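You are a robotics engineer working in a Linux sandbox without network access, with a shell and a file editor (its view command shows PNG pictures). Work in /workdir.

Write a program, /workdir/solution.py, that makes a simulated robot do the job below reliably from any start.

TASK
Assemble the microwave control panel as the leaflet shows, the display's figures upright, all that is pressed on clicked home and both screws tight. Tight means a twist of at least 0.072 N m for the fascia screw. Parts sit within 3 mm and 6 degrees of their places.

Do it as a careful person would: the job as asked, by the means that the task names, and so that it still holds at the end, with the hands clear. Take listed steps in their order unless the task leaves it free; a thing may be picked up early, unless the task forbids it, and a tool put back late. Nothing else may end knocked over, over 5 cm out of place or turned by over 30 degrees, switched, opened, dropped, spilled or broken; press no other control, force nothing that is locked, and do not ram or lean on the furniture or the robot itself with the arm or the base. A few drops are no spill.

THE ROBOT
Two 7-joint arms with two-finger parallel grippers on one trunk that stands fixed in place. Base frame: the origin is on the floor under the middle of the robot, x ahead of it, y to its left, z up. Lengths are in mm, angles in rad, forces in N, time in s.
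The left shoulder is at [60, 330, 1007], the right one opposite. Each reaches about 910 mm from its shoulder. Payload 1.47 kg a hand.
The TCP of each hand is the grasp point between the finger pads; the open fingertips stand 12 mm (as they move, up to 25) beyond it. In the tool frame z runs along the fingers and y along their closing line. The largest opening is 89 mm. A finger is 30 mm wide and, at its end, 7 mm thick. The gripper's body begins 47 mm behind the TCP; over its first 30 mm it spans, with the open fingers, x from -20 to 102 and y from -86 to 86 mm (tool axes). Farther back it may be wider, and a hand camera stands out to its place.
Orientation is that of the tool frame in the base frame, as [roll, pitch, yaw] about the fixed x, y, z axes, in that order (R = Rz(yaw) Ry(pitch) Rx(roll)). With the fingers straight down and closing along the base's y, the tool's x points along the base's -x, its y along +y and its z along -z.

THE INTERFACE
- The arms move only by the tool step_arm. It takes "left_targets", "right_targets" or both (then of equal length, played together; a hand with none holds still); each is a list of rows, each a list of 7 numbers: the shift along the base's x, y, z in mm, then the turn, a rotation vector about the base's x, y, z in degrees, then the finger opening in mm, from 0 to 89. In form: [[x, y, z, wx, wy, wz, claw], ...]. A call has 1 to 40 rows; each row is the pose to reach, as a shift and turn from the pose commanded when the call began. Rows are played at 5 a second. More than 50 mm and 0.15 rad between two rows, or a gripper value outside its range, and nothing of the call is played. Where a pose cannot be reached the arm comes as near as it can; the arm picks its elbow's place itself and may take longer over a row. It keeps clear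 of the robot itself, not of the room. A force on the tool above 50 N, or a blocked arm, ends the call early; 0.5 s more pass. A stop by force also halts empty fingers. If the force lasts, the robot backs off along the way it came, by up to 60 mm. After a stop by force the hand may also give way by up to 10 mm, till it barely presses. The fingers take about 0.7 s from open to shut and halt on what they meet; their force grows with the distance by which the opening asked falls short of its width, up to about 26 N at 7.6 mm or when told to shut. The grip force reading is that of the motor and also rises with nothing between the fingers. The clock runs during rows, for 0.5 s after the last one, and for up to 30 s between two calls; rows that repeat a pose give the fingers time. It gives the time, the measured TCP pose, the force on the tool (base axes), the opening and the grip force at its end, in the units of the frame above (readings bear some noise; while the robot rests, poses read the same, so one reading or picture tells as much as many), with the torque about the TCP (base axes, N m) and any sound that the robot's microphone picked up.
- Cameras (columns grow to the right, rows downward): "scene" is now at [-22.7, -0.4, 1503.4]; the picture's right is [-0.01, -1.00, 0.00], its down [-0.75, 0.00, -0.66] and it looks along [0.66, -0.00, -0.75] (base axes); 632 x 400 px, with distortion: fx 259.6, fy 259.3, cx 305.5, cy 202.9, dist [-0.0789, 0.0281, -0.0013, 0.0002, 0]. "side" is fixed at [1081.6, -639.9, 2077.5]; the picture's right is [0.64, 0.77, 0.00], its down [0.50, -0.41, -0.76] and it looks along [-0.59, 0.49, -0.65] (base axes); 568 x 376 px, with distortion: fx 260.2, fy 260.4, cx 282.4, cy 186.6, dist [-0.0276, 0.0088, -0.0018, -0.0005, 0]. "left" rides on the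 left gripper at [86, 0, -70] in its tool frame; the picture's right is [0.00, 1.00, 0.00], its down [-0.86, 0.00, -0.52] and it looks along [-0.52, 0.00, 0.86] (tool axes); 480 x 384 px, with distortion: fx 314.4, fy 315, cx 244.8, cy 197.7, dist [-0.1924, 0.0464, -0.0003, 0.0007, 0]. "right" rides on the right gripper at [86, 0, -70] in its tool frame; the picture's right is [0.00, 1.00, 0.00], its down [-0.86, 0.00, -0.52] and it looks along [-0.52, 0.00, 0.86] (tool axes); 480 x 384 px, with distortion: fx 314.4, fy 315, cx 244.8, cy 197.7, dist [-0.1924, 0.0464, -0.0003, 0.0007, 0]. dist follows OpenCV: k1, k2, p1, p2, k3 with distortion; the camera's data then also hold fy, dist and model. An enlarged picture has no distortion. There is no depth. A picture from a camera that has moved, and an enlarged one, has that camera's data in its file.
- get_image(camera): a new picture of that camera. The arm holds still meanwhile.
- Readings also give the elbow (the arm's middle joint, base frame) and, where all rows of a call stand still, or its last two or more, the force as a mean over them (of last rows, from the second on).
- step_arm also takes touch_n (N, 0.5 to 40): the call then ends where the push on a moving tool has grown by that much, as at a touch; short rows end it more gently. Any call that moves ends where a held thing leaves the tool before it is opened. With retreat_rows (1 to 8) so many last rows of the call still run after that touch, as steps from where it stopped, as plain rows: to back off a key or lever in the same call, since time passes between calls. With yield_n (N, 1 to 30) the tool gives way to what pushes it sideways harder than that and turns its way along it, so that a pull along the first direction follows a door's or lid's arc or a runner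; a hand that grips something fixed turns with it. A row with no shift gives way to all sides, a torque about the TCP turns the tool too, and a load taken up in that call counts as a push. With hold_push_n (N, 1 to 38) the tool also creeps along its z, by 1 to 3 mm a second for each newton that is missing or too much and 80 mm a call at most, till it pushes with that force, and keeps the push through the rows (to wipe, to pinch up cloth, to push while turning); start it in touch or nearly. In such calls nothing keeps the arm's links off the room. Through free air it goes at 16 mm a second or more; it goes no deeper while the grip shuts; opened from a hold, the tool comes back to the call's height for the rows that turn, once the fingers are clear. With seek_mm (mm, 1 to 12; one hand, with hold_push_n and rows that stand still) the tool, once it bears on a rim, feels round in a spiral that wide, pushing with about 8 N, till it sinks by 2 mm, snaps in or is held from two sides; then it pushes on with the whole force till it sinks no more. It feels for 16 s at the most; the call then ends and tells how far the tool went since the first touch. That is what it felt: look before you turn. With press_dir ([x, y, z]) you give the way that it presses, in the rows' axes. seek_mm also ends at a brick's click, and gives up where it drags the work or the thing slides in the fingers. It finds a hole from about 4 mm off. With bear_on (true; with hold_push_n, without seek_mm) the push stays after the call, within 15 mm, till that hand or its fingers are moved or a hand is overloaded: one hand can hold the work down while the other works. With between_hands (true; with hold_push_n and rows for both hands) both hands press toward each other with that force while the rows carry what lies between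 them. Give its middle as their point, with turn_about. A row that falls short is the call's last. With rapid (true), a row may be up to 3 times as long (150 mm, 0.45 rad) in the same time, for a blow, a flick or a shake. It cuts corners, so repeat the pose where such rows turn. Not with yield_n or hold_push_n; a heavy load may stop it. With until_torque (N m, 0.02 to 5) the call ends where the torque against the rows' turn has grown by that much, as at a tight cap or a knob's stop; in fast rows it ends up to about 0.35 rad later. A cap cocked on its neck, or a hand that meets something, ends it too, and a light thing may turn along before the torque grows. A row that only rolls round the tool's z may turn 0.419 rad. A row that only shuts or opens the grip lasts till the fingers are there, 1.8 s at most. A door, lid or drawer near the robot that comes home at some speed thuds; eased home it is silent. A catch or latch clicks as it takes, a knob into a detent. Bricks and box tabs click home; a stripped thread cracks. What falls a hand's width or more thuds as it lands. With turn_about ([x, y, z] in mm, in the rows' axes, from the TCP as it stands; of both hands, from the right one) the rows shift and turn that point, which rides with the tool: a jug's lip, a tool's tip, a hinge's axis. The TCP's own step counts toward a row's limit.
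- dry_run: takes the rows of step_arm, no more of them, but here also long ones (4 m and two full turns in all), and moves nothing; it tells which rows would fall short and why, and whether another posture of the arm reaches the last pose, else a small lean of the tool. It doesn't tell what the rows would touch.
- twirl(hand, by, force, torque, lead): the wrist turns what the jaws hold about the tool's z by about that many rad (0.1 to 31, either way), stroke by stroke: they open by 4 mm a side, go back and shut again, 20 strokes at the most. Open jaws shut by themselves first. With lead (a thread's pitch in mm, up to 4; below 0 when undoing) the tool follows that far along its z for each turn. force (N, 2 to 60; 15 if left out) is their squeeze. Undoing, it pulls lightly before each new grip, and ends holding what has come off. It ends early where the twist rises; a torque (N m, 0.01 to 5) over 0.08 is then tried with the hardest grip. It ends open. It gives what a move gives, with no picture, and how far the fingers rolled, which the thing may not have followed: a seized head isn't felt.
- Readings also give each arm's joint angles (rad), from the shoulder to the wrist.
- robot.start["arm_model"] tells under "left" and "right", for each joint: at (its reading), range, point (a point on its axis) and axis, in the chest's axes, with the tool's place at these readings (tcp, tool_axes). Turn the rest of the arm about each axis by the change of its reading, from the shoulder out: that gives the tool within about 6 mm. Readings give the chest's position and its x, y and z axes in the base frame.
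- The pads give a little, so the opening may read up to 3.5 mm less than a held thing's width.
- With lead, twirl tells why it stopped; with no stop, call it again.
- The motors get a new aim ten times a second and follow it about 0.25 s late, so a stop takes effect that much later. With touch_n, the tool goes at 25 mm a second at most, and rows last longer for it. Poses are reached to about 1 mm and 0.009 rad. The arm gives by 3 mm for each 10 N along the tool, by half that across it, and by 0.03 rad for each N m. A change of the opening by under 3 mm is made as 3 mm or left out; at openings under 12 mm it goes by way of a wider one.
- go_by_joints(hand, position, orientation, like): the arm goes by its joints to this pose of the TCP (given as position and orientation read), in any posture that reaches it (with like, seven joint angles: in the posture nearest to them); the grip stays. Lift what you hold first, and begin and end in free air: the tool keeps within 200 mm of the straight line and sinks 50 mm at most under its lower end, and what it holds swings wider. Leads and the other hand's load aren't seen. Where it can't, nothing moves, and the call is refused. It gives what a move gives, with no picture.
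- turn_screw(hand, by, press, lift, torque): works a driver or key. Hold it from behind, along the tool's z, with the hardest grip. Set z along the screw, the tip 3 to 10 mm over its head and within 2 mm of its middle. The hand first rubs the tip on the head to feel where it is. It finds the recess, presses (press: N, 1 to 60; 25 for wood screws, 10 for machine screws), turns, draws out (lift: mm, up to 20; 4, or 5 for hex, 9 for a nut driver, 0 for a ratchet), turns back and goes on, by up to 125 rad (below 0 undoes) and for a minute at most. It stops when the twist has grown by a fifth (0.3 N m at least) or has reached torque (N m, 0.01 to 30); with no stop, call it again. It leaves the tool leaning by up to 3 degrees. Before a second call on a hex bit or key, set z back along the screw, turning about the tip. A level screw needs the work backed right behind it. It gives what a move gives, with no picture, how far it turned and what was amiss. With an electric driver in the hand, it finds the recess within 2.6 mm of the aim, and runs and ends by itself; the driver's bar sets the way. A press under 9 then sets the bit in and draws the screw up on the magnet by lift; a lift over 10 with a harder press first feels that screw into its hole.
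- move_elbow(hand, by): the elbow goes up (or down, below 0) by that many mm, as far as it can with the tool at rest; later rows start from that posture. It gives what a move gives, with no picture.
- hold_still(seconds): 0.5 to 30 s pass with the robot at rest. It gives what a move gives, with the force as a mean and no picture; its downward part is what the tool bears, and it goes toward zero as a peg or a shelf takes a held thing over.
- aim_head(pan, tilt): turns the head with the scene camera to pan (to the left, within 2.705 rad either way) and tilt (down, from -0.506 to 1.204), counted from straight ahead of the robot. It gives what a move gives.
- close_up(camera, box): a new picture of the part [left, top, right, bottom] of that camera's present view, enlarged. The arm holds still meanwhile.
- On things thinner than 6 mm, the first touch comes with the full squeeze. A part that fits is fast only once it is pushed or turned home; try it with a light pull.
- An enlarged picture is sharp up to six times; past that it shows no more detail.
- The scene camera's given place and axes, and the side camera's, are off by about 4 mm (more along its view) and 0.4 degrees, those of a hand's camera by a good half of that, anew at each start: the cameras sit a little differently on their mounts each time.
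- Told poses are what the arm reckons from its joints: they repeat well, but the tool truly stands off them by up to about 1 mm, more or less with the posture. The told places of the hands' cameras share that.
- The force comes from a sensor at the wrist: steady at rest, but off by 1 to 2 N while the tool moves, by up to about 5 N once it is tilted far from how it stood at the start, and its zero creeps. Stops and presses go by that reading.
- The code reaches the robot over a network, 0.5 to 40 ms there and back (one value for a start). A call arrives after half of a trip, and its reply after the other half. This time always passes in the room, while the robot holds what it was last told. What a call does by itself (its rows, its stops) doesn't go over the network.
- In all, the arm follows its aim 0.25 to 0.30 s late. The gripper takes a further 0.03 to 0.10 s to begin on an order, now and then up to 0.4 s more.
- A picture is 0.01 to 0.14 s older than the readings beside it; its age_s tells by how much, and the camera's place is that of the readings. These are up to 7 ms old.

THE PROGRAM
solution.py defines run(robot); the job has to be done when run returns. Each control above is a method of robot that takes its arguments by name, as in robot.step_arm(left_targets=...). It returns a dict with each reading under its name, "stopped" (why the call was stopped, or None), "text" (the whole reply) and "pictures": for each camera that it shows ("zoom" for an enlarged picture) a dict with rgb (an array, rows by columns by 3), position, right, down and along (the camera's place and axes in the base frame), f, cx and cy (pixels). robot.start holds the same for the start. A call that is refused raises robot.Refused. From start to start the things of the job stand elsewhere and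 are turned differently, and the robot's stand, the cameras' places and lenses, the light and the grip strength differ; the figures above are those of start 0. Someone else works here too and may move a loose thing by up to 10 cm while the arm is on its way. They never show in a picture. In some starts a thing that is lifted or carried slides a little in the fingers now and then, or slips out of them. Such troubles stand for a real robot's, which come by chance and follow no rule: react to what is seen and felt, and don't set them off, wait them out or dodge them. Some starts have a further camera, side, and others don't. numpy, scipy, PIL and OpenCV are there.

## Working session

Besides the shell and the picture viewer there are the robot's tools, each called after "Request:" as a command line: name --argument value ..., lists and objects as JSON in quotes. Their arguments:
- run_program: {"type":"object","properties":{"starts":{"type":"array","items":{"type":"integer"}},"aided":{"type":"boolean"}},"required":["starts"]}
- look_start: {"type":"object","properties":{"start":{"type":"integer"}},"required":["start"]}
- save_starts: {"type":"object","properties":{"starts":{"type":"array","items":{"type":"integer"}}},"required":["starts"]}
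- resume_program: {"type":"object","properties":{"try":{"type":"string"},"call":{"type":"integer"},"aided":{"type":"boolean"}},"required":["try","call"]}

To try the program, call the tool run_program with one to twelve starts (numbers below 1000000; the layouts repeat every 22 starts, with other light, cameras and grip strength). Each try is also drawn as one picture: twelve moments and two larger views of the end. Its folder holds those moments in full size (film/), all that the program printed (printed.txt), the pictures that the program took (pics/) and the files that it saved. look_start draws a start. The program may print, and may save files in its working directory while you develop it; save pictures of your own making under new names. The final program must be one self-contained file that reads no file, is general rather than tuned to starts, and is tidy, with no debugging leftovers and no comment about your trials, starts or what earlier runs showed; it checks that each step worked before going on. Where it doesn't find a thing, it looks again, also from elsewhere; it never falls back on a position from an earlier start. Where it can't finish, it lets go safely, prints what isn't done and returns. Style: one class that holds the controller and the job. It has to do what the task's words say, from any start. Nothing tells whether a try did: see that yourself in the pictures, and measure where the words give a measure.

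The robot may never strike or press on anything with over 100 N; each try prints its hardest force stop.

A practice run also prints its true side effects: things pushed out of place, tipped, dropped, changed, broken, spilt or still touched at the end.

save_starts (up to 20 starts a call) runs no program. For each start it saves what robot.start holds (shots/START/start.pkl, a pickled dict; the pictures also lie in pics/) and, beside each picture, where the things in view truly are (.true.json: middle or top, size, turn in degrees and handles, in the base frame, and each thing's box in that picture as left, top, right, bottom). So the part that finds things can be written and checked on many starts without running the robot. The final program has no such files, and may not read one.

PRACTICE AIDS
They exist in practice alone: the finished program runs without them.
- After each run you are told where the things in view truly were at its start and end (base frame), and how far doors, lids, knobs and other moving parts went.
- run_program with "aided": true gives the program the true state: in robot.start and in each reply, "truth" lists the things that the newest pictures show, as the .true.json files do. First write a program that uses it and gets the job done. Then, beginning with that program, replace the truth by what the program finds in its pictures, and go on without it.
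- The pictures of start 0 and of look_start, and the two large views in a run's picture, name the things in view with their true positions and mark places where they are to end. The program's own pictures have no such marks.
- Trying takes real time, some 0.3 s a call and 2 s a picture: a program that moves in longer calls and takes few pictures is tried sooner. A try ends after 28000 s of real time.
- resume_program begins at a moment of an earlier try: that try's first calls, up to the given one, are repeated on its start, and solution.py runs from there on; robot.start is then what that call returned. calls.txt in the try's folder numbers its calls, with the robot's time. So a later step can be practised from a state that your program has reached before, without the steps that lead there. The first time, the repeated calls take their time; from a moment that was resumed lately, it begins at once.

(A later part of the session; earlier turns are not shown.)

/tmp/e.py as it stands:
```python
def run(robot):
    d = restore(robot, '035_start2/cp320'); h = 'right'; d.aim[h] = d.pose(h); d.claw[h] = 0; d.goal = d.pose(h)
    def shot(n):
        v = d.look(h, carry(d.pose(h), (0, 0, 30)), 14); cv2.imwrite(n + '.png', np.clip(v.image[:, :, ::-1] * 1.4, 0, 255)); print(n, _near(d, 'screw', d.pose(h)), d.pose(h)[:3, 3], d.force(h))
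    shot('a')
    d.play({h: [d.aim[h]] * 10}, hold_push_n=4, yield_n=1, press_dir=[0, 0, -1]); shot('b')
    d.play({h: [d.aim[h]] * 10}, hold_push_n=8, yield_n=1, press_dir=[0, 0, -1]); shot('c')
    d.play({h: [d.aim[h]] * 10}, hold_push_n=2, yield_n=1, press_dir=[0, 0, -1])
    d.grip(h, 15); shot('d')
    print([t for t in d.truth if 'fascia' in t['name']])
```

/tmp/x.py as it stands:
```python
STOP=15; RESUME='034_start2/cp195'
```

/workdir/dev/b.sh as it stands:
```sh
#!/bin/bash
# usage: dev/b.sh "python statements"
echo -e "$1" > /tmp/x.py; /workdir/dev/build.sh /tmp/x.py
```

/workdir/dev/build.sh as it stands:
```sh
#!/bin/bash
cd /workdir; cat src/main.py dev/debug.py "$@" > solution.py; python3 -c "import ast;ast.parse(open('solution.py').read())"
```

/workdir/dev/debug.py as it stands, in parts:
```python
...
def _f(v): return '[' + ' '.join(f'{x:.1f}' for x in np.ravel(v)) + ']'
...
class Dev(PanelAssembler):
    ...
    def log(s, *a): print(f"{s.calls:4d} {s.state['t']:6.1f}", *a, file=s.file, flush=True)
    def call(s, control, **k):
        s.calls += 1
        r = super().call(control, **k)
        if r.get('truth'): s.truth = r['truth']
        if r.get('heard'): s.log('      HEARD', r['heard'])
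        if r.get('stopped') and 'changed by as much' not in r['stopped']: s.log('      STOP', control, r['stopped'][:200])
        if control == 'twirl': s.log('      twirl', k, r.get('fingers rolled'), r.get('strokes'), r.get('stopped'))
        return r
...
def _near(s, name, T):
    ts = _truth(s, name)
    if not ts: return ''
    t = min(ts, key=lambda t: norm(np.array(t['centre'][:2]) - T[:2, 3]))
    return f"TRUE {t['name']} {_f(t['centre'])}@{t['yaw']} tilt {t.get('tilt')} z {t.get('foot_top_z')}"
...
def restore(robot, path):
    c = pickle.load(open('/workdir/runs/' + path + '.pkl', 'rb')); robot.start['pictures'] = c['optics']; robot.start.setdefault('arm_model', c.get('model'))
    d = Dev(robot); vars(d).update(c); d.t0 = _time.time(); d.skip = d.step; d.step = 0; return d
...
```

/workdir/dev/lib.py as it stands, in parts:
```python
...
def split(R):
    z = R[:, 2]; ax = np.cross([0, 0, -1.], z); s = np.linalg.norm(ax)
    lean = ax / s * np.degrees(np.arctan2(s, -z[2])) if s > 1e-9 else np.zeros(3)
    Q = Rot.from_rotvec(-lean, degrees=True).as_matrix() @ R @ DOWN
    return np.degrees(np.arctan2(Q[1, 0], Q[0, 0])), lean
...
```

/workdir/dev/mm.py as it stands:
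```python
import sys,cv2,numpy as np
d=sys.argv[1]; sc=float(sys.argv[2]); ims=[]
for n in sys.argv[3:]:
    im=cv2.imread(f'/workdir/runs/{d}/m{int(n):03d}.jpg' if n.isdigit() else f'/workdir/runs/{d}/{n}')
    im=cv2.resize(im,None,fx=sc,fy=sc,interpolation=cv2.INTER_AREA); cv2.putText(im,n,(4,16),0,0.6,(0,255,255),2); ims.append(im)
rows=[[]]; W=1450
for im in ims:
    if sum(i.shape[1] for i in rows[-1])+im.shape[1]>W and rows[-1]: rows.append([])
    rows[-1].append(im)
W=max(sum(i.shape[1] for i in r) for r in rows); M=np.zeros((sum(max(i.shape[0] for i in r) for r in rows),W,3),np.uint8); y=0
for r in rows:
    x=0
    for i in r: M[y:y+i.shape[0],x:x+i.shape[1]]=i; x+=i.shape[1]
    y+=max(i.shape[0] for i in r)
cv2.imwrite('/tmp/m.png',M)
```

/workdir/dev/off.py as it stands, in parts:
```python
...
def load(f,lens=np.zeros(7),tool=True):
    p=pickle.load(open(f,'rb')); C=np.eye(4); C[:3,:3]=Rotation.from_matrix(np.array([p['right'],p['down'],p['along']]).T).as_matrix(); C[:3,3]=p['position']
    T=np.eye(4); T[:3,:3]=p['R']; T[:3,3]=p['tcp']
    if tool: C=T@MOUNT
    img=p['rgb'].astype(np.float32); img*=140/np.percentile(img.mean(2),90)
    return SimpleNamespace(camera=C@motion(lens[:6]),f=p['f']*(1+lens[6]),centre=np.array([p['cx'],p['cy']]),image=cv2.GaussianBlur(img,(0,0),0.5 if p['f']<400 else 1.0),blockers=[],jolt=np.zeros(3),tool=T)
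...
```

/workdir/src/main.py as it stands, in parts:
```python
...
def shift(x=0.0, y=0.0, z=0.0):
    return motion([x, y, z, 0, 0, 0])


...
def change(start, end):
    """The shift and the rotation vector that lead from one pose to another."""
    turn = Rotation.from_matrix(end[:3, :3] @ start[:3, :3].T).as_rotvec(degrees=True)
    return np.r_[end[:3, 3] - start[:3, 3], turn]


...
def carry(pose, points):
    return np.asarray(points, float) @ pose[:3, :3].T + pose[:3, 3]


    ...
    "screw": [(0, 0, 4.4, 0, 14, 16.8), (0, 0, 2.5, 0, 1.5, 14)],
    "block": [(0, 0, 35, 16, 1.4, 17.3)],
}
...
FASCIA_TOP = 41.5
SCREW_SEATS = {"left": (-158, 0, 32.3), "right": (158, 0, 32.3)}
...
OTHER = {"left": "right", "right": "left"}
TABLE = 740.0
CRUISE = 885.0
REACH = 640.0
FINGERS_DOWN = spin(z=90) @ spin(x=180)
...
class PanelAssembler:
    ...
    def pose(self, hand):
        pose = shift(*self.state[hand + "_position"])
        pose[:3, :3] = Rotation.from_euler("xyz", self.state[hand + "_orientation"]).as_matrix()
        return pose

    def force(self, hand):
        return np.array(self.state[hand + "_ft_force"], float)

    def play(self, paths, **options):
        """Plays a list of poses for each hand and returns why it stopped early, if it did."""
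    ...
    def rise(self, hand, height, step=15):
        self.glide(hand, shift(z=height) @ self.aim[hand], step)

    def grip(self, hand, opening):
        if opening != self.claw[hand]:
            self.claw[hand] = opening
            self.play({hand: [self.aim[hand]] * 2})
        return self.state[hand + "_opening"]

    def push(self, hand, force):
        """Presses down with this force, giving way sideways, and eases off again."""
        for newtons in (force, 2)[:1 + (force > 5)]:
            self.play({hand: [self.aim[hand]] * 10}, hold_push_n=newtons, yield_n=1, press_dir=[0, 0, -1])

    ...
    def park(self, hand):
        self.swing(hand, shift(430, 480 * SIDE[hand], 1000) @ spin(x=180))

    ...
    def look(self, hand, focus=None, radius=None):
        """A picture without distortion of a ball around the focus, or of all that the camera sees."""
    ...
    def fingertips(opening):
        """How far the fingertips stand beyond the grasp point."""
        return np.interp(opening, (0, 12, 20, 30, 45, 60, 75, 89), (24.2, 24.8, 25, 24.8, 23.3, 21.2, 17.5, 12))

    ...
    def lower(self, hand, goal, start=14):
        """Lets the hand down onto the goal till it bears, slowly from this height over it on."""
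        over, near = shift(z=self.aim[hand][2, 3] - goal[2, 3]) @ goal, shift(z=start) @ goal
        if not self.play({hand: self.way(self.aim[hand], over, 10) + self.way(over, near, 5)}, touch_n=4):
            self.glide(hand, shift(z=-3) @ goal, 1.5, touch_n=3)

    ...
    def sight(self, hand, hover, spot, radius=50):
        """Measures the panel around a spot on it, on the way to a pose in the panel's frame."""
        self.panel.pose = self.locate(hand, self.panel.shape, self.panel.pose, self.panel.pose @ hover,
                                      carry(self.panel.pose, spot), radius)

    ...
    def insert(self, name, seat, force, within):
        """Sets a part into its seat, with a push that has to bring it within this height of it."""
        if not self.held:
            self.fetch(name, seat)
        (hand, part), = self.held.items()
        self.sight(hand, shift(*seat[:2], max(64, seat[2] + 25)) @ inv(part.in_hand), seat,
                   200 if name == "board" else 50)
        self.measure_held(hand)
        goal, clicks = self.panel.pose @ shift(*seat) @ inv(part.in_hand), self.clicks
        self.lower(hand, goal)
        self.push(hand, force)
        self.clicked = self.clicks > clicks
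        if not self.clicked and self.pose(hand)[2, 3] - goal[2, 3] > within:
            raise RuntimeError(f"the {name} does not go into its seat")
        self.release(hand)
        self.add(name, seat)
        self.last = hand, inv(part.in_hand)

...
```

View /tmp/m.png

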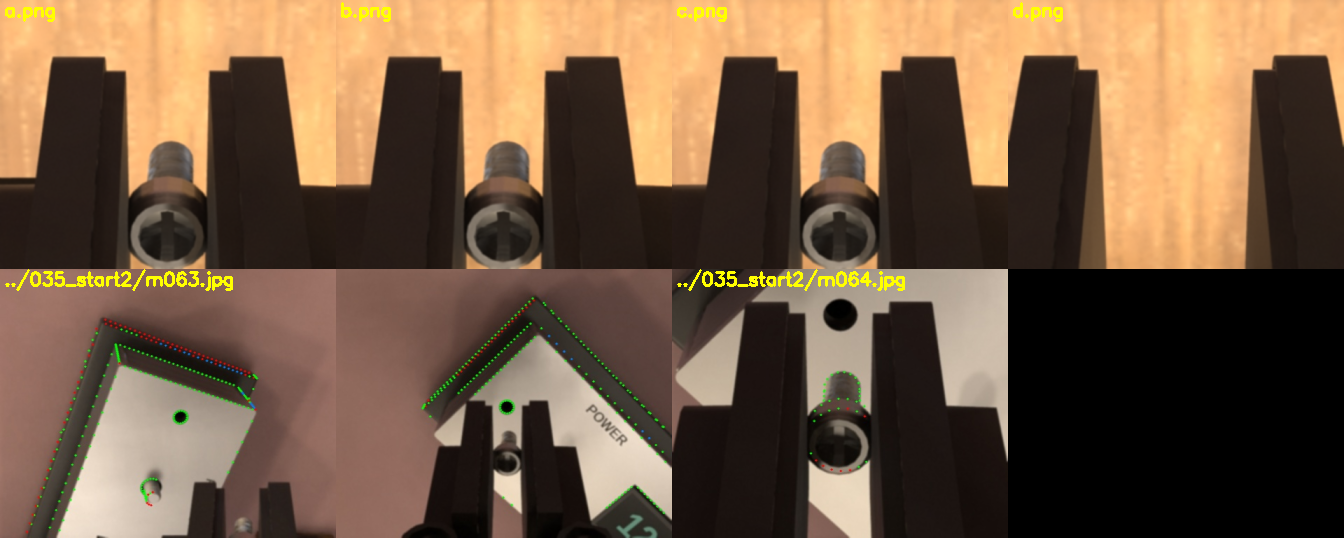

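```bash
cd /workdir && head -3 runs/035_start2/calls.txt | cut -c1-200; grep -n "hold_push" runs/035_start2/calls.txt | cut -c1-150 | tail -3; wc -l runs/035_start2/calls.txt runs/034_start2/calls.txt; tail -2 runs/035_start2/calls.txt | cut -c1-200; grep -E "^ *(31[89]|32[0-2]|34[0-7])\b" runs/035_start2/calls.txt | cut -c1-120
```

```text
1 3.1 s go_by_joints
2 7.8 s go_by_joints
3 8.8 s step_arm
  359 runs/035_start2/calls.txt
  411 runs/034_start2/calls.txt
  770 total
358 468.2 s close_up
359 468.3 s close_up
318 420.1 s step_arm
319 421.0 s step_arm
320 422.8 s go_by_joints
321 423.7 s step_arm
322 425.4 s go_by_joints
340 446.7 s close_up
341 448.2 s step_arm
342 450.5 s step_arm
343 453.0 s step_arm
344 454.9 s step_arm
345 457.9 s go_by_joints
346 460.4 s go_by_joints
347 461.9 s step_arm
```

```bash
cd /workdir && python3 - <<'EOF'
d = open('dev/debug.py').read()
d = d.replace("""        s.calls += 1
        r = super().call(control, **k)
""", """        r = super().call(control, **k)
        s.calls += 1
""")
open('dev/debug.py', 'w').write(d)
EOF
sed -i "s/np.clip(v.image\[:, :, ::-1\] \* 1.4, 0, 255))/np.clip(v.image[:, :, ::-1] * 1.4, 0, 255).astype(np.uint8))/" /tmp/e.py; dev/build.sh /tmp/e.py
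```

```text
(no output)
```

Request:
resume_program --try "035_start2" --call 343 --aided true

```text
start 2: the program ran to its end; ended at 463 s after 8 calls; force stops 0; side effects: none; picture: runs/037_start2/film.png
truly, at the start (base frame, mm): panel housing middle [600.0, 32.0, 759.0], turned -97.0 degrees; panel circuit board middle [718.0, 21.0, 768.0], turned -87.0 degrees; panel fascia middle [824.0, -54.0, 755.0], turned -93.0 degrees; display module middle [612.0, 343.0, 751.0], turned -100.0 degrees; plug-in relay middle [732.0, 205.0, 748.0], turned -79.0 degrees; plug-in relay middle [568.0, 387.0, 748.0], turned -124.0 degrees; buzzer middle [678.0, 403.0, 747.0], turned -108.0 degrees; blue panel button middle [549.0, -196.0, 746.0], turned -95.0 degrees; yellow panel button middle [611.0, -200.0, 746.0], turned -116.0 degrees; white panel button middle [664.0, -299.0, 746.0], turned -104.0 degrees; red panel button middle [653.0, -212.0, 746.0], turned -93.0 degrees; green panel button middle [592.0, -274.0, 746.0], turned -109.0 degrees; panel knob middle [676.0, 345.0, 748.0], turned -118.0 degrees; panel knob middle [744.0, 299.0, 748.0], turned -100.0 degrees; fascia screw middle [704.0, -194.0, 757.0], turned -75.0 degrees; fascia screw middle [713.0, -229.0, 757.0], turned -75.0 degrees
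truly, at the end (base frame, mm): panel housing middle [600.0, 33.0, 759.0], turned -97.0 degrees; panel circuit board middle [599.0, 33.0, 774.0], turned -97.0 degrees; panel fascia middle [600.0, 32.0, 767.0], turned -97.0 degrees; display module middle [608.0, 102.0, 770.0], turned -97.0 degrees; plug-in relay middle [602.0, -36.0, 767.0], turned -97.0 degrees; plug-in relay middle [606.0, 2.0, 767.0], turned -97.0 degrees; buzzer middle [598.0, -71.0, 765.0], turned -100.0 degrees; blue panel button middle [549.0, -196.0, 746.0], turned -95.0 degrees; yellow panel button middle [611.0, -200.0, 746.0], turned -116.0 degrees; red panel button middle [653.0, -212.0, 746.0], turned -93.0 degrees; panel knob middle [676.0, 345.0, 748.0], turned -118.0 degrees; panel knob middle [744.0, 299.0, 748.0], turned -100.0 degrees; fascia screw middle [619.0, 189.0, 782.0], turned -54.0 degrees; board rest middle [718.0, 21.0, 745.0], turned -87.0 degrees; fascia screw block middle [708.0, -211.0, 748.0], turned -75.0 degrees
a TRUE fascia screw [620.0 189.0 788.0]@-53.0 tilt 2 z [779.0, 797.0] [618.2 188.8 816.5] [0.5 0.6 4.3]
b TRUE fascia screw [620.0 189.0 788.0]@-52.0 tilt 2 z [779.0, 797.0] [618.5 188.9 816.5] [0.  0.7 4.3]
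c TRUE fascia screw [621.0 190.0 788.0]@-52.0 tilt 2 z [779.0, 797.0] [618.8 189.3 816.4] [-0.6 -0.3  8. ]
d TRUE fascia screw [619.0 189.0 782.0]@-54.0 tilt 0 z [773.0, 791.0] [618.3 189.7 813.3] [0.  0.  0.7]
[{'name': 'panel fascia', 'centre': [600.0, 32.0, 767.0], 'size': [340.0, 56.0, 30.0], 'yaw': -97.0, 'tilt': 0, 'foot_top_z': [752.0, 782.0]}, {'name': 'fascia screw', 'centre': [619.0, 189.0, 782.0], 'size': [9.0, 9.0, 18.0], 'yaw': -54.0, 'tilt': 0, 'foot_top_z': [773.0, 791.0]}, {'name': 'fascia screw block', 'centre': [708.0, -211.0, 748.0], 'size': [70.0, 32.0, 16.0], 'yaw': -75.0, 'tilt': 0, 'foot_top_z': [740.0, 756.0]}]
```

```bash
cd /workdir && python3 dev/mm.py 037_start2 0.7 a.png b.png c.png d.png
```

```text
(no output)
```

View /tmp/m.png

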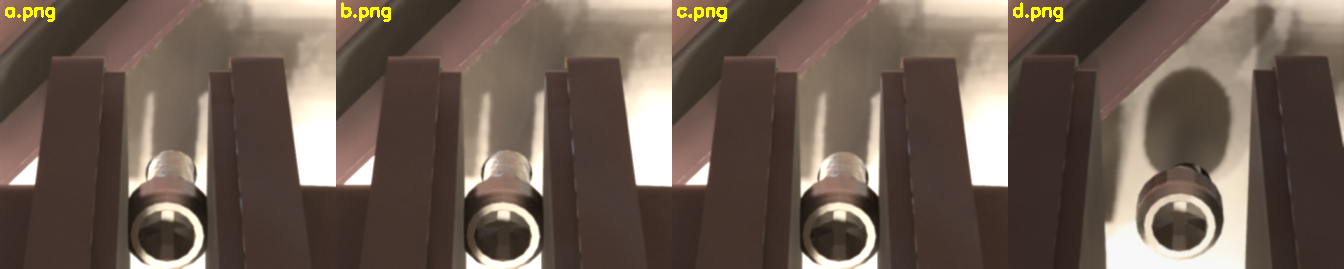

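```bash
cd /workdir && cat > /tmp/e.py <<'EOF'
def run(robot):
    d = restore(robot, '035_start2/cp320'); h = 'right'; d.aim[h] = d.pose(h); d.claw[h] = 0; d.goal = d.pose(h)
    def shot(n):
        v = d.look(h, carry(d.pose(h), (0, 0, 30)), 14); print(n, d.state['t'], _near(d, 'screw', d.pose(h)), _f(change(d.goal, d.pose(h))), d.force(h), [t['centre'] for t in d.truth if t['name'] in ('panel fascia', 'panel housing')])
    def txt(): print('   ', [l[:200] for l in d.state['text'].split('\n') if not l.startswith(('left_', 'right_', 'chest', 't:', 'head')) and 'joints allow' not in l])
    shot('a')
    for dx, dy in ((0, 0), (2, 0), (-2, 1), (0, -2.5)):
        if dx or dy:
            d.rise(h, 14); d.lower(h, shift(dx, dy, -5) @ d.goal, 9); shot('touch')
        d.play({h: [d.aim[h]] * 2}, hold_push_n=5, seek_mm=4, press_dir=[0, 0, -1]); txt(); shot('seek')
        d.play({h: [d.aim[h]] * 10}, hold_push_n=2, yield_n=1, press_dir=[0, 0, -1]); shot('ease')
EOF
dev/build.sh /tmp/e.py
```

```text
(no output)
```

Request:
resume_program --try "035_start2" --call 343 --aided true

```text
start 2: the program ran to its end; ended at 510 s after 27 calls; force stops 0; side effects: cp screw0 is still touched; picture: runs/038_start2/film.png
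truly, at the start (base frame, mm): panel housing middle [600.0, 32.0, 759.0], turned -97.0 degrees; panel circuit board middle [718.0, 21.0, 768.0], turned -87.0 degrees; panel fascia middle [824.0, -54.0, 755.0], turned -93.0 degrees; display module middle [612.0, 343.0, 751.0], turned -100.0 degrees; plug-in relay middle [732.0, 205.0, 748.0], turned -79.0 degrees; plug-in relay middle [568.0, 387.0, 748.0], turned -124.0 degrees; buzzer middle [678.0, 403.0, 747.0], turned -108.0 degrees; blue panel button middle [549.0, -196.0, 746.0], turned -95.0 degrees; yellow panel button middle [611.0, -200.0, 746.0], turned -116.0 degrees; white panel button middle [664.0, -299.0, 746.0], turned -104.0 degrees; red panel button middle [653.0, -212.0, 746.0], turned -93.0 degrees; green panel button middle [592.0, -274.0, 746.0], turned -109.0 degrees; panel knob middle [676.0, 345.0, 748.0], turned -118.0 degrees; panel knob middle [744.0, 299.0, 748.0], turned -100.0 degrees; fascia screw middle [704.0, -194.0, 757.0], turned -75.0 degrees; fascia screw middle [713.0, -229.0, 757.0], turned -75.0 degrees
truly, at the end (base frame, mm): panel housing middle [599.0, 33.0, 759.0], turned -97.0 degrees; panel circuit board middle [599.0, 33.0, 774.0], turned -97.0 degrees; panel fascia middle [599.0, 32.0, 767.0], turned -97.0 degrees; display module middle [608.0, 102.0, 770.0], turned -97.0 degrees; yellow panel button middle [611.0, -200.0, 746.0], turned -116.0 degrees; red panel button middle [653.0, -212.0, 746.0], turned -93.0 degrees; panel knob middle [676.0, 345.0, 748.0], turned -118.0 degrees; panel knob middle [744.0, 299.0, 748.0], turned -100.0 degrees; fascia screw middle [618.0, 189.0, 788.0], turned -52.0 degrees; board rest middle [718.0, 21.0, 745.0], turned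 -87.0 degrees; fascia screw block middle [708.0, -211.0, 748.0], turned -75.0 degrees
t tool went since the first touch: [-0.5, -0.2, -4.9]', 'stopped in row 2 (right hand): it sank and bears again, or is held from two sides; the commanded pose is now the measured one']
seek 455.8 TRUE fascia screw [619.0 189.0 783.0]@-53.0 tilt 2 z [774.0, 792.0] [-0.6 -0.2 -5.2 -0.0 0.2 0.0] [0.1 0.2 3. ] [[600.0, 33.0, 759.0], [600.0, 32.0, 767.0]]
ease 458.4 TRUE fascia screw [619.0 189.0 783.0]@-53.0 tilt 2 z [774.0, 792.0] [-0.5 -0.1 -5.1 -0.2 0.2 -0.0] [-0.4  0.   1.7] [[600.0, 33.0, 759.0], [600.0, 32.0, 767.0]]
touch 462.4 TRUE fascia screw [622.0 190.0 791.0]@-53.0 tilt 1 z [782.0, 800.0] [0.6 1.3 7.9 -0.1 0.3 0.0] [-0.3 -0.1  1.5] [[600.0, 33.0, 759.0], [600.0, 32.0, 767.0]]
    ['the right tool went since the first touch: [-3.7, -1.0, -7.9]', 'stopped in row 2 (right hand): it sank and bears again, or is held from two sides; the commanded pose is now the measured one']
seek 467.9 TRUE fascia screw [619.0 190.0 783.0]@-53.0 tilt 2 z [774.0, 792.0] [-3.1 0.2 0.3 0.1 -0.4 0.1] [0.5 0.1 1.5] [[599.0, 33.0, 759.0], [599.0, 33.0, 767.0]]
ease 470.6 TRUE fascia screw [619.0 190.0 783.0]@-53.0 tilt 2 z [774.0, 792.0] [-3.1 0.2 0.2 0.1 -0.4 0.1] [0.2 0.3 1.5] [[599.0, 33.0, 759.0], [599.0, 33.0, 767.0]]
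touch 473.2 TRUE fascia screw [621.0 191.0 791.0]@-53.0 tilt 1 z [782.0, 800.0] [1.2 0.4 12.9 0.2 -0.0 0.0] [0.  0.1 1.1] [[599.0, 33.0, 759.0], [599.0, 33.0, 767.0]]
    ['the right tool went since the first touch: [-1.2, -2.1, -7.8]', 'stopped in row 2 (right hand): it sank and bears again, or is held from two sides; the commanded pose is now the measured one']
seek 484.6 TRUE fascia screw [619.0 189.0 784.0]@-52.0 tilt 1 z [775.0, 793.0] [-0.5 -1.5 4.8 0.1 -0.1 -0.1] [0.4 0.7 1.7] [[599.0, 33.0, 759.0], [599.0, 33.0, 767.0]]
ease 487.2 TRUE fascia screw [619.0 189.0 784.0]@-52.0 tilt 1 z [775.0, 793.0] [-0.5 -1.4 4.8 0.1 -0.1 -0.1] [0.  0.4 1.3] [[599.0, 33.0, 759.0], [599.0, 33.0, 767.0]]
touch 490.4 TRUE fascia screw [621.0 189.0 791.0]@-52.0 tilt 1 z [782.0, 800.0] [0.7 0.5 16.6 0.2 -0.3 -0.1] [ 0.  -0.1  1.4] [[599.0, 33.0, 759.0], [599.0, 33.0, 767.0]]
    ['the right tool went since the first touch: [-2.6, 0.2, -3.4]']
seek 507.6 TRUE fascia screw [618.0 189.0 788.0]@-51.0 tilt 3 z [779.0, 797.0] [-1.7 1.1 13.5 0.6 -0.4 0.6] [2.2 1.4 5.3] [[599.0, 33.0, 759.0], [599.0, 33.0, 767.0]]
ease 510.2 TRUE fascia screw [618.0 189.0 788.0]@-52.0 tilt 3 z [779.0, 797.0] [-1.5 1.0 13.7 0.1 0.1 0.1] [0.4 0.3 1.4] [[599.0, 33.0, 759.0], [599.0, 32.0, 767.0]]
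```

```bash
cd /workdir && python3 - <<'EOF'
s = open('src/main.py').read()
s = s.replace('"block": [(0, 0, 35, 16, 1.4, 17.3)]', '"block": [(0, 0, 35, 16, 0, 16)]')
s = s.replace('''        self.push(hand, force)
        self.clicked = self.clicks > clicks
        if not self.clicked and self.pose(hand)[2, 3] - goal[2, 3] > within:
            raise RuntimeError(f"the {name} does not go into its seat")
''', '''        for count in range(3):
            if count:
                self.play({hand: [self.aim[hand]] * 2}, hold_push_n=5, seek_mm=3, press_dir=DOWN)
            self.push(hand, force)
            self.clicked = self.clicks > clicks
            if self.clicked or self.pose(hand)[2, 3] - goal[2, 3] < within:
                break
        else:
            raise RuntimeError(f"the {name} does not go into its seat")
''')
s = s.replace("press_dir=[0, 0, -1]", "press_dir=DOWN").replace("TABLE = 740.0\n", "DOWN = [0, 0, -1]\nTABLE = 740.0\n")
open('src/main.py', 'w').write(s)
EOF
dev/b.sh "STOP=99; RESUME='035_start2/cp320'"
```

```text
(no output)
```

Request:
resume_program --try "035_start2" --call 318 --aided true

```text
start 2: the program ran to its end; ended at 1060 s after 314 calls; force stops 0; side effects: none; picture: runs/039_start2/film.png
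truly, at the start (base frame, mm): panel housing middle [600.0, 32.0, 759.0], turned -97.0 degrees; panel circuit board middle [718.0, 21.0, 768.0], turned -87.0 degrees; panel fascia middle [824.0, -54.0, 755.0], turned -93.0 degrees; display module middle [612.0, 343.0, 751.0], turned -100.0 degrees; plug-in relay middle [732.0, 205.0, 748.0], turned -79.0 degrees; plug-in relay middle [568.0, 387.0, 748.0], turned -124.0 degrees; buzzer middle [678.0, 403.0, 747.0], turned -108.0 degrees; blue panel button middle [549.0, -196.0, 746.0], turned -95.0 degrees; yellow panel button middle [611.0, -200.0, 746.0], turned -116.0 degrees; white panel button middle [664.0, -299.0, 746.0], turned -104.0 degrees; red panel button middle [653.0, -212.0, 746.0], turned -93.0 degrees; green panel button middle [592.0, -274.0, 746.0], turned -109.0 degrees; panel knob middle [676.0, 345.0, 748.0], turned -118.0 degrees; panel knob middle [744.0, 299.0, 748.0], turned -100.0 degrees; fascia screw middle [704.0, -194.0, 757.0], turned -75.0 degrees; fascia screw middle [713.0, -229.0, 757.0], turned -75.0 degrees
truly, at the end (base frame, mm): panel housing middle [599.0, 32.0, 759.0], turned -97.0 degrees; panel circuit board middle [599.0, 32.0, 774.0], turned -97.0 degrees; panel fascia middle [599.0, 32.0, 767.0], turned -97.0 degrees; display module middle [608.0, 102.0, 770.0], turned -97.0 degrees; plug-in relay middle [601.0, -37.0, 767.0], turned -97.0 degrees; plug-in relay middle [606.0, 1.0, 767.0], turned -97.0 degrees; buzzer middle [598.0, -71.0, 765.0], turned -100.0 degrees; blue panel button middle [589.0, 48.0, 789.0], turned -72.0 degrees; yellow panel button middle [585.0, 22.0, 789.0], turned -62.0 degrees; white panel button middle [582.0, -4.0, 789.0],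 turned -36.0 degrees; red panel button middle [579.0, -30.0, 789.0], turned -37.0 degrees; green panel button middle [576.0, -56.0, 789.0], turned -40.0 degrees; panel knob middle [583.0, -93.0, 792.0], turned -171.0 degrees; panel knob middle [615.0, 157.0, 792.0], turned -108.0 degrees; fascia screw middle [579.0, -125.0, 777.0], turned 95.0 degrees; purple screwdriver middle [626.0, -387.0, 755.0], turned 22.0 degrees
```

```bash
cd /workdir && cut -c1-190 runs/039_start2/log.txt | grep -v "genexpr\|CHECKP\|HEARD\| grip \|m... find \|m... measure" | sed 's/TRUE.*\[\([0-9. -]*\)\]@/T [\1]@/' | head -120
```

```text
 320  420.1 STEP 12 set the left screw in
 327  426.8   find block [710.2 -210.5 740.0]@-75.2 
 327  426.8     m059 find_screw q=0.60 [705.8 -193.3 748.0]@-75.2 d [0.2 -0.1 0.0 0.0 0.0 0.0]
 327  426.8     m060 find_screw q=0.55 [715.0 -227.6 748.0]@-75.2 d [0.2 0.3 0.0 0.0 0.0 0.0]
 332  436.4     m061 locate q=0.92 [704.6 -193.2 747.8]@-75.2 d [-1.0 -0.1 -0.2 0.0 0.0 0.1]
 335  440.1   measure_held [704.8 -192.9 747.8]@-120.2 tilt 0.1 T [704.0 -194.0 757.0]@-75.0 tilt 0 z [748.0, 766.0]
 341  447.7     m063 locate q=0.67 [600.5 33.4 741.4]@-97.0 d [1.0 0.1 -0.9 0.0 0.0 -0.3]
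 342  447.7   measure_held [618.0 189.1 806.3]@-96.7 tilt 0.4 T [618.0 188.0 816.0]@-52.0 tilt 0 z [807.0, 825.0]
 344  452.2   lower err [0.6 -0.4 5.1 0.0 0.1 -0.1] F [-0.1 0.1 1.3]
 345  454.7   push 4 err [-0.0 -0.5 0.9 -0.0 0.2 -0.1] F [0.2 0.4 0.9]
 347  457.1 STEP 13 set the right screw in
 352  462.8   find block [710.7 -210.5 740.0]@-75.2 T [708.0 -211.0 748.0]@-75.0 tilt 0 z [740.0, 756.0]
 352  462.8     m066 find_screw q=0.07 [705.7 -193.0 748.0]@-75.2 d [-0.3 0.1 0.0 0.0 0.0 0.0]
 352  462.8     m067 find_screw q=0.48 [715.4 -227.4 748.0]@-75.2 d [0.2 0.5 0.0 0.0 0.0 0.0]
 357  471.2     m068 locate q=0.92 [713.5 -227.9 748.1]@-75.2 d [-1.8 -0.0 0.1 0.0 0.0 -0.1]
 360  475.1   measure_held [713.5 -228.2 748.1]@-105.2 tilt 0.6 T [713.0 -229.0 757.0]@-75.0 tilt 1 z [748.0, 766.0]
 366  482.2     m070 locate q=0.83 [599.1 33.3 740.6]@-97.0 d [-1.5 -0.1 -0.7 0.0 0.0 0.1]
 367  482.2   measure_held [581.2 -122.9 804.6]@-97.0 tilt 0.3 T [581.0 -124.0 814.0]@-67.0 tilt 1 z [805.0, 823.0]
 369  487.4   lower err [0.1 0.1 -0.1 0.2 -0.3 -0.1] F [-0.1 -0.1 0.7]
 370  489.9   push 4 err [0.4 0.3 -0.2 0.2 -0.4 -0.1] F [-1.2 -0.7 3.9]
 372  492.2 STEP 14 tighten the left screw
 379  501.9     m072 locate q=0.79 [599.3 31.9 742.1]@-97.7 d [0.2 -1.4 1.4 0.0 0.0 -0.7]
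 381  506.2   lower err [0.2 -0.5 0.3 -0.2 0.2 0.0] F [-1.3 0.0 1.0]
 383  566.4       twirl {'hand': 'left', 'by': 25.132741228718345, 'force': 15, 'lead': 0.8, 'torque': 0.1} 19.024 7 None
 384  567.9   lower err [-1.2 -2.0 4.2 -0.3 -1.2 146.1] F [-0.1 0.3 6.5]
 387  571.8 STEP 15 tighten the right screw
 394  582.6     m073 locate q=0.79 [599.8 33.3 740.8]@-96.9 d [0.5 1.4 -1.3 0.0 0.0 0.8]
 396  587.9   lower err [0.3 -0.2 1.0 0.1 0.1 -0.2] F [-0.4 0.0 1.1]
 398  657.7       twirl {'hand': 'right', 'by': 25.132741228718345, 'force': 15, 'lead': 0.8, 'torque': 0.1} 21.642 8 None
 400  664.5   lower err [-0.2 -0.2 1.1 0.1 -0.0 -0.0] F [-0.3 0.2 1.0]
 402  739.6       twirl {'hand': 'right', 'by': 25.132741228718345, 'force': 15, 'lead': 0.05, 'torque': 0.1} 12.723 11 None
 407  745.4     m074 read_legend q=0.71 [599.9 34.6 741.6]@-96.9 d [0.1 1.3 0.8 0.0 0.0 0.0]
 407  745.4   read_legend ['blue', 'yellow', 'white', 'red', 'green']
 407  745.4 STEP 16 set the blue button on
 410  747.6   find blue button [550.7 -195.0 740.0]@-90.0 T [549.0 -196.0 746.0]@-95.0 tilt 0 z [740.0, 752.0]
 415  754.9     m076 locate q=0.89 [550.5 -194.8 740.2]@-90.0 d [-0.2 0.2 0.2 0.0 0.0 -0.0]
 418  758.5   measure_held [549.8 -195.2 740.1]@-120.0 tilt 1.5 T [549.0 -196.0 746.0]@-95.0 tilt 0 z [740.0, 752.0]
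 424  765.5     m078 locate q=0.66 [600.0 33.9 741.1]@-96.9 d [0.3 0.6 0.3 0.0 0.0 -0.0]
 425  765.5   measure_held [588.9 48.2 808.4]@-96.8 tilt 0.6 T [589.0 47.0 814.0]@-72.0 tilt 1 z [808.0, 820.0]
 427  770.5   lower err [-0.3 0.2 0.1 -0.1 0.1 -0.1] F [-0.4 0.2 1.0]
 429  775.6   push 15 err [-1.3 -0.6 -1.0 0.2 -0.1 0.0] F [-1.0 -0.2 3.4]
 431  777.9 STEP 17 click the blue button home
 431  777.9 STEP 18 set the yellow button on
 436  783.4   find yellow button [612.5 -198.5 740.0]@-90.0 T [611.0 -200.0 746.0]@-116.0 tilt 0 z [740.0, 752.0]
 441  790.6     m081 locate q=0.90 [611.8 -199.0 740.2]@-90.0 d [-0.6 -0.5 0.2 0.0 0.0 0.0]
 444  794.2   measure_held [611.7 -199.5 740.1]@-150.0 tilt 1.5 T [611.0 -200.0 746.0]@-115.0 tilt 0 z [740.0, 752.0]
 450  800.6     m083 locate q=0.74 [599.6 34.0 740.6]@-96.8 d [-0.4 0.1 -0.6 0.0 0.0 0.1]
 451  800.6   measure_held [586.7 22.6 809.7]@-96.9 tilt 0.3 T [587.0 22.0 816.0]@-62.0 tilt 2 z [809.0, 822.0]
 453  805.1   lower err [-0.1 -0.1 4.1 0.1 0.0 -0.1] F [-0.3 0.2 0.5]
 455  810.2   push 15 err [-0.5 -0.9 -0.4 0.0 -0.0 -0.1] F [-0.5 0.2 3.6]
 457  812.5 STEP 19 click the yellow button home
 457  812.5 STEP 20 set the white button on
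 462  817.1   find white button [666.3 -298.8 740.0]@-90.0 T [664.0 -299.0 746.0]@-104.0 tilt 0 z [740.0, 752.0]
 467  824.6     m086 locate q=0.89 [664.9 -298.2 740.3]@-90.0 d [-1.4 0.6 0.3 0.0 0.0 0.0]
 470  828.3   measure_held [664.8 -298.2 740.1]@-165.0 tilt 1.5 T [664.0 -299.0 746.0]@-104.0 tilt 0 z [740.0, 752.0]
 476  834.7     m088 locate q=0.78 [599.7 34.2 740.6]@-96.8 d [0.1 0.2 -0.0 0.0 0.0 0.0]
 477  834.7   measure_held [583.2 -3.7 808.3]@-96.9 tilt 0.3 T [583.0 -4.0 815.0]@-36.0 tilt 2 z [808.0, 821.0]
 479  839.1   lower err [0.4 0.2 5.6 -0.2 0.1 -0.2] F [-0.4 0.2 0.5]
 481  844.2   push 15 err [-0.7 -0.6 -1.0 -0.1 0.1 -0.2] F [0.0 -0.2 3.2]
 483  846.5 STEP 21 click the white button home
 483  846.5 STEP 22 set the red button on
 488  851.3   find red button [654.6 -210.8 740.0]@-90.0 T [653.0 -212.0 746.0]@-93.0 tilt 0 z [740.0, 752.0]
 493  858.4     m091 locate q=0.90 [653.3 -211.0 739.9]@-90.0 d [-1.3 -0.2 -0.1 0.0 0.0 0.0]
 496  862.0   measure_held [653.1 -211.3 739.8]@-150.0 tilt 1.5 T [653.0 -212.0 746.0]@-93.0 tilt 0 z [740.0, 752.0]
 502  868.2     m093 locate q=0.78 [599.5 34.5 741.1]@-96.6 d [-0.3 0.3 0.6 0.0 0.0 0.2]
 503  868.2   measure_held [580.1 -28.8 808.3]@-96.7 tilt 0.7 T [580.0 -29.0 815.0]@-39.0 tilt 1 z [809.0, 821.0]
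 505  872.7   lower err [0.3 -0.2 5.3 0.0 0.1 -0.3] F [-0.4 0.2 0.6]
 507  877.8   push 15 err [-1.3 -1.3 -0.3 0.5 -0.6 0.1] F [0.6 0.3 1.2]
 509  880.1 STEP 23 click the red button home
 515  886.7     m095 locate q=0.74 [599.7 34.3 740.8]@-96.7 d [0.2 -0.2 -0.3 0.0 0.0 -0.1]
 517  891.5   lower err [0.2 -0.2 2.7 0.1 -0.2 0.0] F [-0.3 0.3 1.5]
 519  896.7   push 34 err [-3.7 -2.6 1.6 0.3 0.1 -0.1] F [-0.6 0.4 3.0]
 520  897.6 STEP 24 set the green button on
 525  903.6   find green button [594.3 -273.6 740.0]@-90.0 T [592.0 -274.0 746.0]@-109.0 tilt 0 z [740.0, 752.0]
 530  911.4     m097 locate q=0.87 [592.7 -273.2 740.2]@-90.0 d [-1.6 0.4 0.2 0.0 0.0 0.0]
 533  915.0   measure_held [591.8 -273.3 740.2]@-165.0 tilt 1.3 T [592.0 -274.0 747.0]@-108.0 tilt 2 z [740.0, 753.0]
 539  921.9     m099 locate q=0.73 [599.2 34.1 741.1]@-96.7 d [-0.4 -0.2 0.2 0.0 0.0 0.0]
 540  921.9   measure_held [576.3 -54.9 808.2]@-96.7 tilt 1.6 T [577.0 -55.0 815.0]@-40.0 tilt 2 z [809.0, 821.0]
 542  927.0   lower err [0.4 0.1 4.8 0.0 -0.2 -0.1] F [-0.2 0.2 0.4]
 544  932.1   push 15 err [-0.9 -0.7 -0.8 0.4 -0.3 -0.1] F [0.1 0.1 1.9]
 546  934.5 STEP 25 click the green button home
 552  941.0     m101 locate q=0.73 [599.4 34.1 741.4]@-96.6 d [0.2 -0.0 0.4 0.0 0.0 0.1]
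 554  945.8   lower err [0.8 0.9 2.1 -0.2 0.1 -0.2] F [-0.3 0.2 1.4]
 556  950.9   push 34 err [-3.3 -2.0 0.9 1.3 -0.0 0.0] F [1.4 0.4 3.1]
 557  951.9 STEP 26 set the knob on
 563  957.3   find knob [745.3 297.7 740.0]@-90.0 T [744.0 299.0 748.0]@-100.0 tilt 0 z [740.0, 757.0]
 568  964.1     m103 locate q=0.90 [743.8 298.1 742.0]@-90.0 d [-1.5 0.4 2.0 0.0 0.0 0.0]
 571  967.7   measure_held [744.1 298.2 742.2]@-90.0 tilt 0.8 T [744.0 299.0 748.0]@-100.0 tilt 0 z [740.0, 757.0]
 577  974.7     m105 locate q=0.69 [599.5 31.5 742.3]@-97.3 d [0.1 -2.6 0.9 0.0 0.0 -0.7]
 578  974.7   measure_held [614.2 159.0 809.7]@-96.7 tilt 0.6 T [614.0 160.0 817.0]@-107.0 tilt 1 z [808.0, 825.0]
 580  979.8   lower err [0.2 -0.3 1.1 0.2 -0.1 0.1] F [-1.1 -1.2 1.3]
 582  984.9   push 15 err [-0.9 -0.3 1.0 -0.1 -0.4 0.0] F [0.4 -1.8 1.3]
 584  987.2 STEP 27 click the knob home
 590  994.0     m107 locate q=0.62 [600.2 31.4 742.8]@-96.8 d [0.7 -0.1 0.5 0.0 0.0 0.5]
 592  998.8   lower err [0.8 0.1 0.4 -0.2 -0.0 -0.2] F [-2.0 -1.3 1.4]
 594 1003.9   push 34 err [-4.2 1.6 -0.8 0.0 -0.3 0.3] F [0.3 -1.0 3.0]
 595 1004.9 STEP 28 set the knob on
 600 1009.5   find knob [677.4 344.2 740.0]@-90.0 T [676.0 345.0 748.0]@-118.0 tilt 0 z [740.0, 757.0]
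 605 1016.3     m109 locate q=0.92 [676.7 344.4 742.4]@-90.0 d [-0.7 0.2 2.4 0.0 0.0 0.0]
 608 1020.1   measure_held [677.0 343.9 742.4]@-45.0 tilt 1.1 T [676.0 345.0 749.0]@-119.0 tilt 0 z [740.0, 757.0]
 614 1026.8     m111 locate q=0.69 [600.1 31.6 743.6]@-97.3 d [-0.2 0.2 0.8 0.0 0.0 -0.5]
 615 1026.8   measure_held [586.0 -93.2 811.4]@-96.5 tilt 0.5 T [586.0 -93.0 818.0]@-170.0 tilt 1 z [809.0, 826.0]
 617 1031.3   lower err [0.7 -0.2 5.3 0.0 0.2 0.3] F [-1.2 -1.5 0.3]
 619 1036.4   push 15 err [-1.3 0.0 -0.2 -0.2 0.0 0.0] F [-0.9 -2.2 1.3]
 621 1038.7 STEP 29 click the knob home
 627 1045.5     m113 locate q=0.69 [599.9 31.5 743.9]@-97.3 d [-0.2 -0.0 0.3 0.0 0.0 -0.1]
 629 1050.6   lower err [0.8 -0.6 -0.7 0.1 -0.0 -0.0] F [-1.4 -1.1 1.2]
 631 1055.8   push 34 err [-2.5 2.1 -1.5 0.0 0.4 -0.1] F [-1.4 -2.2 3.4]
```

View /workdir/runs/039_start2/film.png

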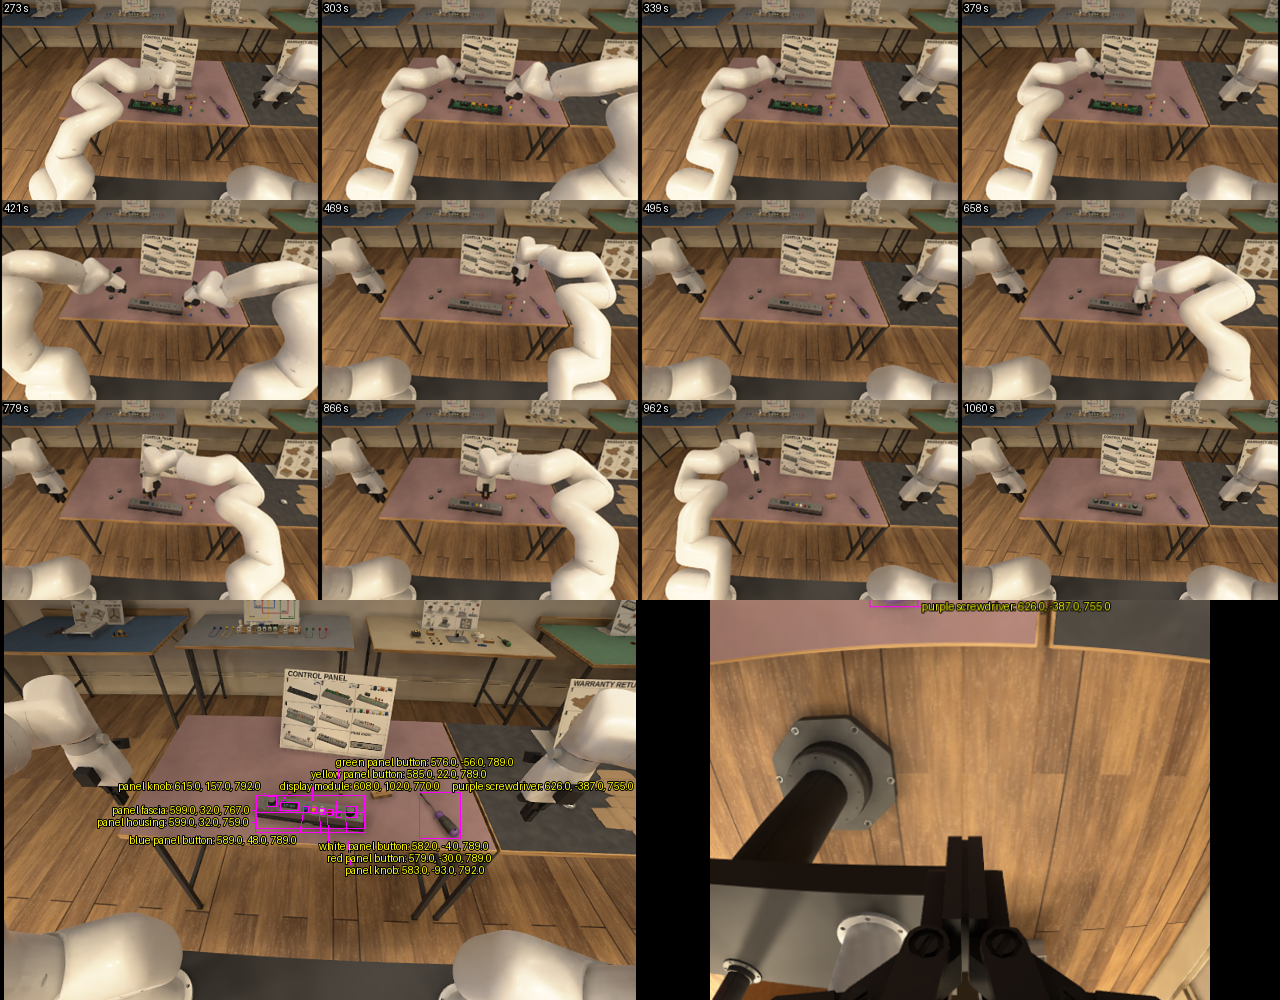

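```bash
cd /workdir && awk '$1>=379 && $1<=403' runs/039_start2/log.txt | cut -c1-260; grep -c HEARD runs/039_start2/log.txt; grep -B1 -A0 HEARD runs/039_start2/log.txt | grep HEARD | awk '{print $1,$4,$5}' | tr '\n' ';'; cat runs/039_start2/printed.txt; sed -n 377,385p runs/039_start2/calls.txt
```

```text
 379  501.9     m072 locate q=0.79 [599.3 31.9 742.1]@-97.7 d [0.2 -1.4 1.4 0.0 0.0 -0.7]
 381  506.2   lower err [0.2 -0.5 0.3 -0.2 0.2 0.0] F [-1.3 0.0 1.0]
 383  566.4       twirl {'hand': 'left', 'by': 25.132741228718345, 'force': 15, 'lead': 0.8, 'torque': 0.1} 19.024 7 None
 384  567.9   lower err [-1.2 -2.0 4.2 -0.3 -1.2 146.1] F [-0.1 0.3 6.5]
 386  570.8       STOP twirl the grip shut on nothing
 386  570.8       twirl {'hand': 'left', 'by': 25.132741228718345, 'force': 15, 'lead': 0.05, 'torque': 0.1} 0.0 0 the grip shut on nothing
 387  571.8 CHECKPOINT real 136
 387  571.8 STEP 15 tighten the right screw
 394  582.6     m073 locate q=0.79 [599.8 33.3 740.8]@-96.9 d [0.5 1.4 -1.3 0.0 0.0 0.8]
 396  587.9   lower err [0.3 -0.2 1.0 0.1 0.1 -0.2] F [-0.4 0.0 1.1]
 398  657.7       twirl {'hand': 'right', 'by': 25.132741228718345, 'force': 15, 'lead': 0.8, 'torque': 0.1} 21.642 8 None
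 400  664.5   lower err [-0.2 -0.2 1.1 0.1 -0.0 -0.0] F [-0.3 0.2 1.0]
 402  739.6       twirl {'hand': 'right', 'by': 25.132741228718345, 'force': 15, 'lead': 0.05, 'torque': 0.1} 12.723 11 None
 403  740.5 CHECKPOINT real 338
7
428 snap ;454 snap ;480 snap ;518 snap ;555 snap ;593 snap ;630 snap ;377 501.9 s close_up
378 504.5 s step_arm
379 506.2 s step_arm
380 506.9 s step_arm
381 566.4 s twirl
382 567.9 s step_arm
383 568.7 s step_arm
384 570.8 s twirl
385 571.8 s step_arm
```

```bash
cd /workdir && for d in runs/025_*; do echo $d $(cat $d/g.txt); done; python3 - <<'EOF'
import json,glob
for n in range(11):
    t=json.load(open(glob.glob(f'shots/{n}/pics/*scene*.true.json')[0]))
    t=t if isinstance(t,list) else t.get('things',t)
    print(n,[(x['name'][6:],[round(v) for v in x.get('centre',x.get('middle'))[:2]],round(x.get('yaw',x.get('turn',0)))) for x in t if x['name'] in('panel fascia','panel housing','panel knob')])
EOF
```

```text
runs/025_start0 [21.0, 21.0, 21.0, 21.6][0.0, -0.2, 1006.9]
runs/025_start2 [19.7, 19.9, 22.9, 22.8][0.0, -0.1, 1007.0]
runs/025_start23 [19.2, 19.4, 22.5, 22.7][0.0, -0.1, 1007.1]
runs/025_start47 [20.2, 20.5, 22.3, 22.9][-0.0, -0.1, 1006.9]
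runs/025_start70 [20.0, 20.2, 19.0, 19.5][-0.1, 0.1, 1007.1]
runs/025_start93 [19.0, 19.9, 23.1, 22.6][-0.1, -0.1, 1007.1]
0 [('housing', [608, 13], -72), ('fascia', [818, 6], -93), ('knob', [688, 324], -73), ('knob', [762, 415], -73)]
1 [('housing', [643, 70], -85), ('fascia', [822, 78], -94), ('knob', [719, 332], -116), ('knob', [774, 387], -104)]
2 [('housing', [600, 32], -97), ('fascia', [824, -54], -93), ('knob', [676, 345], -118), ('knob', [744, 299], -100)]
3 [('housing', [611, 50], -90), ('fascia', [832, -16], -86), ('knob', [730, 234], -76), ('knob', [858, 368], -123)]
4 [('housing', [598, 49], -85), ('fascia', [830, 46], -89), ('knob', [901, 199], -100), ('knob', [646, 376], -67)]
5 [('housing', [614, 76], -87), ('fascia', [837, -9], -98), ('knob', [879, 241], -117), ('knob', [808, 254], -118)]
6 [('housing', [622, 50], -97), ('fascia', [826, 84], -94), ('knob', [683, 353], -95), ('knob', [730, 409], -81)]
7 [('housing', [605, 14], -73), ('fascia', [811, 82], -89), ('knob', [734, 270], -61), ('knob', [763, 343], -103)]
8 [('housing', [599, 63], -103), ('fascia', [815, 54], -93), ('knob', [819, 289], -97), ('knob', [718, 330], -83)]
9 [('housing', [625, 23], -90), ('fascia', [830, -18], -86), ('knob', [741, 229], -89), ('knob', [815, 295], -65)]
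10 [('housing', [624, 23], -81), ('fascia', [817, 25], -88), ('knob', [837, 250], -60), ('knob', [774, 307], -128)]
```

```bash
cd /workdir && cat > /tmp/e.py <<'EOF'
def run(robot):
    d = restore(robot, '039_start2/cp372')
    for h in ('left', 'right'):
        spot = (SCREW_SEATS[h][0], 0, FASCIA_TOP)
        face = shift(*spot) @ FINGERS_DOWN @ shift(z=-d.fingertips(16))
        d.park(OTHER[h]); d.grip(h, 17); d.sight(h, shift(z=40) @ face, spot); goal = d.panel.pose @ face
        d.lower(h, goal, 6)
        def shot(n):
            v = d.look(h, carry(d.pose(h), (0, 0, 25)), 14); cv2.imwrite(h + n + '.png', np.clip(v.image[:, :, ::-1] * 1.3, 0, 255).astype(np.uint8))
            d.log(h, n, _near(d, 'screw', d.pose(h))[18:], _f(change(goal, d.pose(h))), d.force(h), d.state[h + '_opening'], d.state[h + '_joint angles'][6])
        shot('t'); done = 0
        for i in range(8):
            st = d.call('twirl', hand=h, by=6.283 * (2 if i < 2 else 1), force=15, lead=0.01, torque=0.1)['stopped']; shot(str(i))
            done += bool(st)
            if done == 3: break
        d.aim[h] = d.pose(h); d.rise(h, 30)
EOF
dev/build.sh /tmp/e.py
```

```text
(no output)
```

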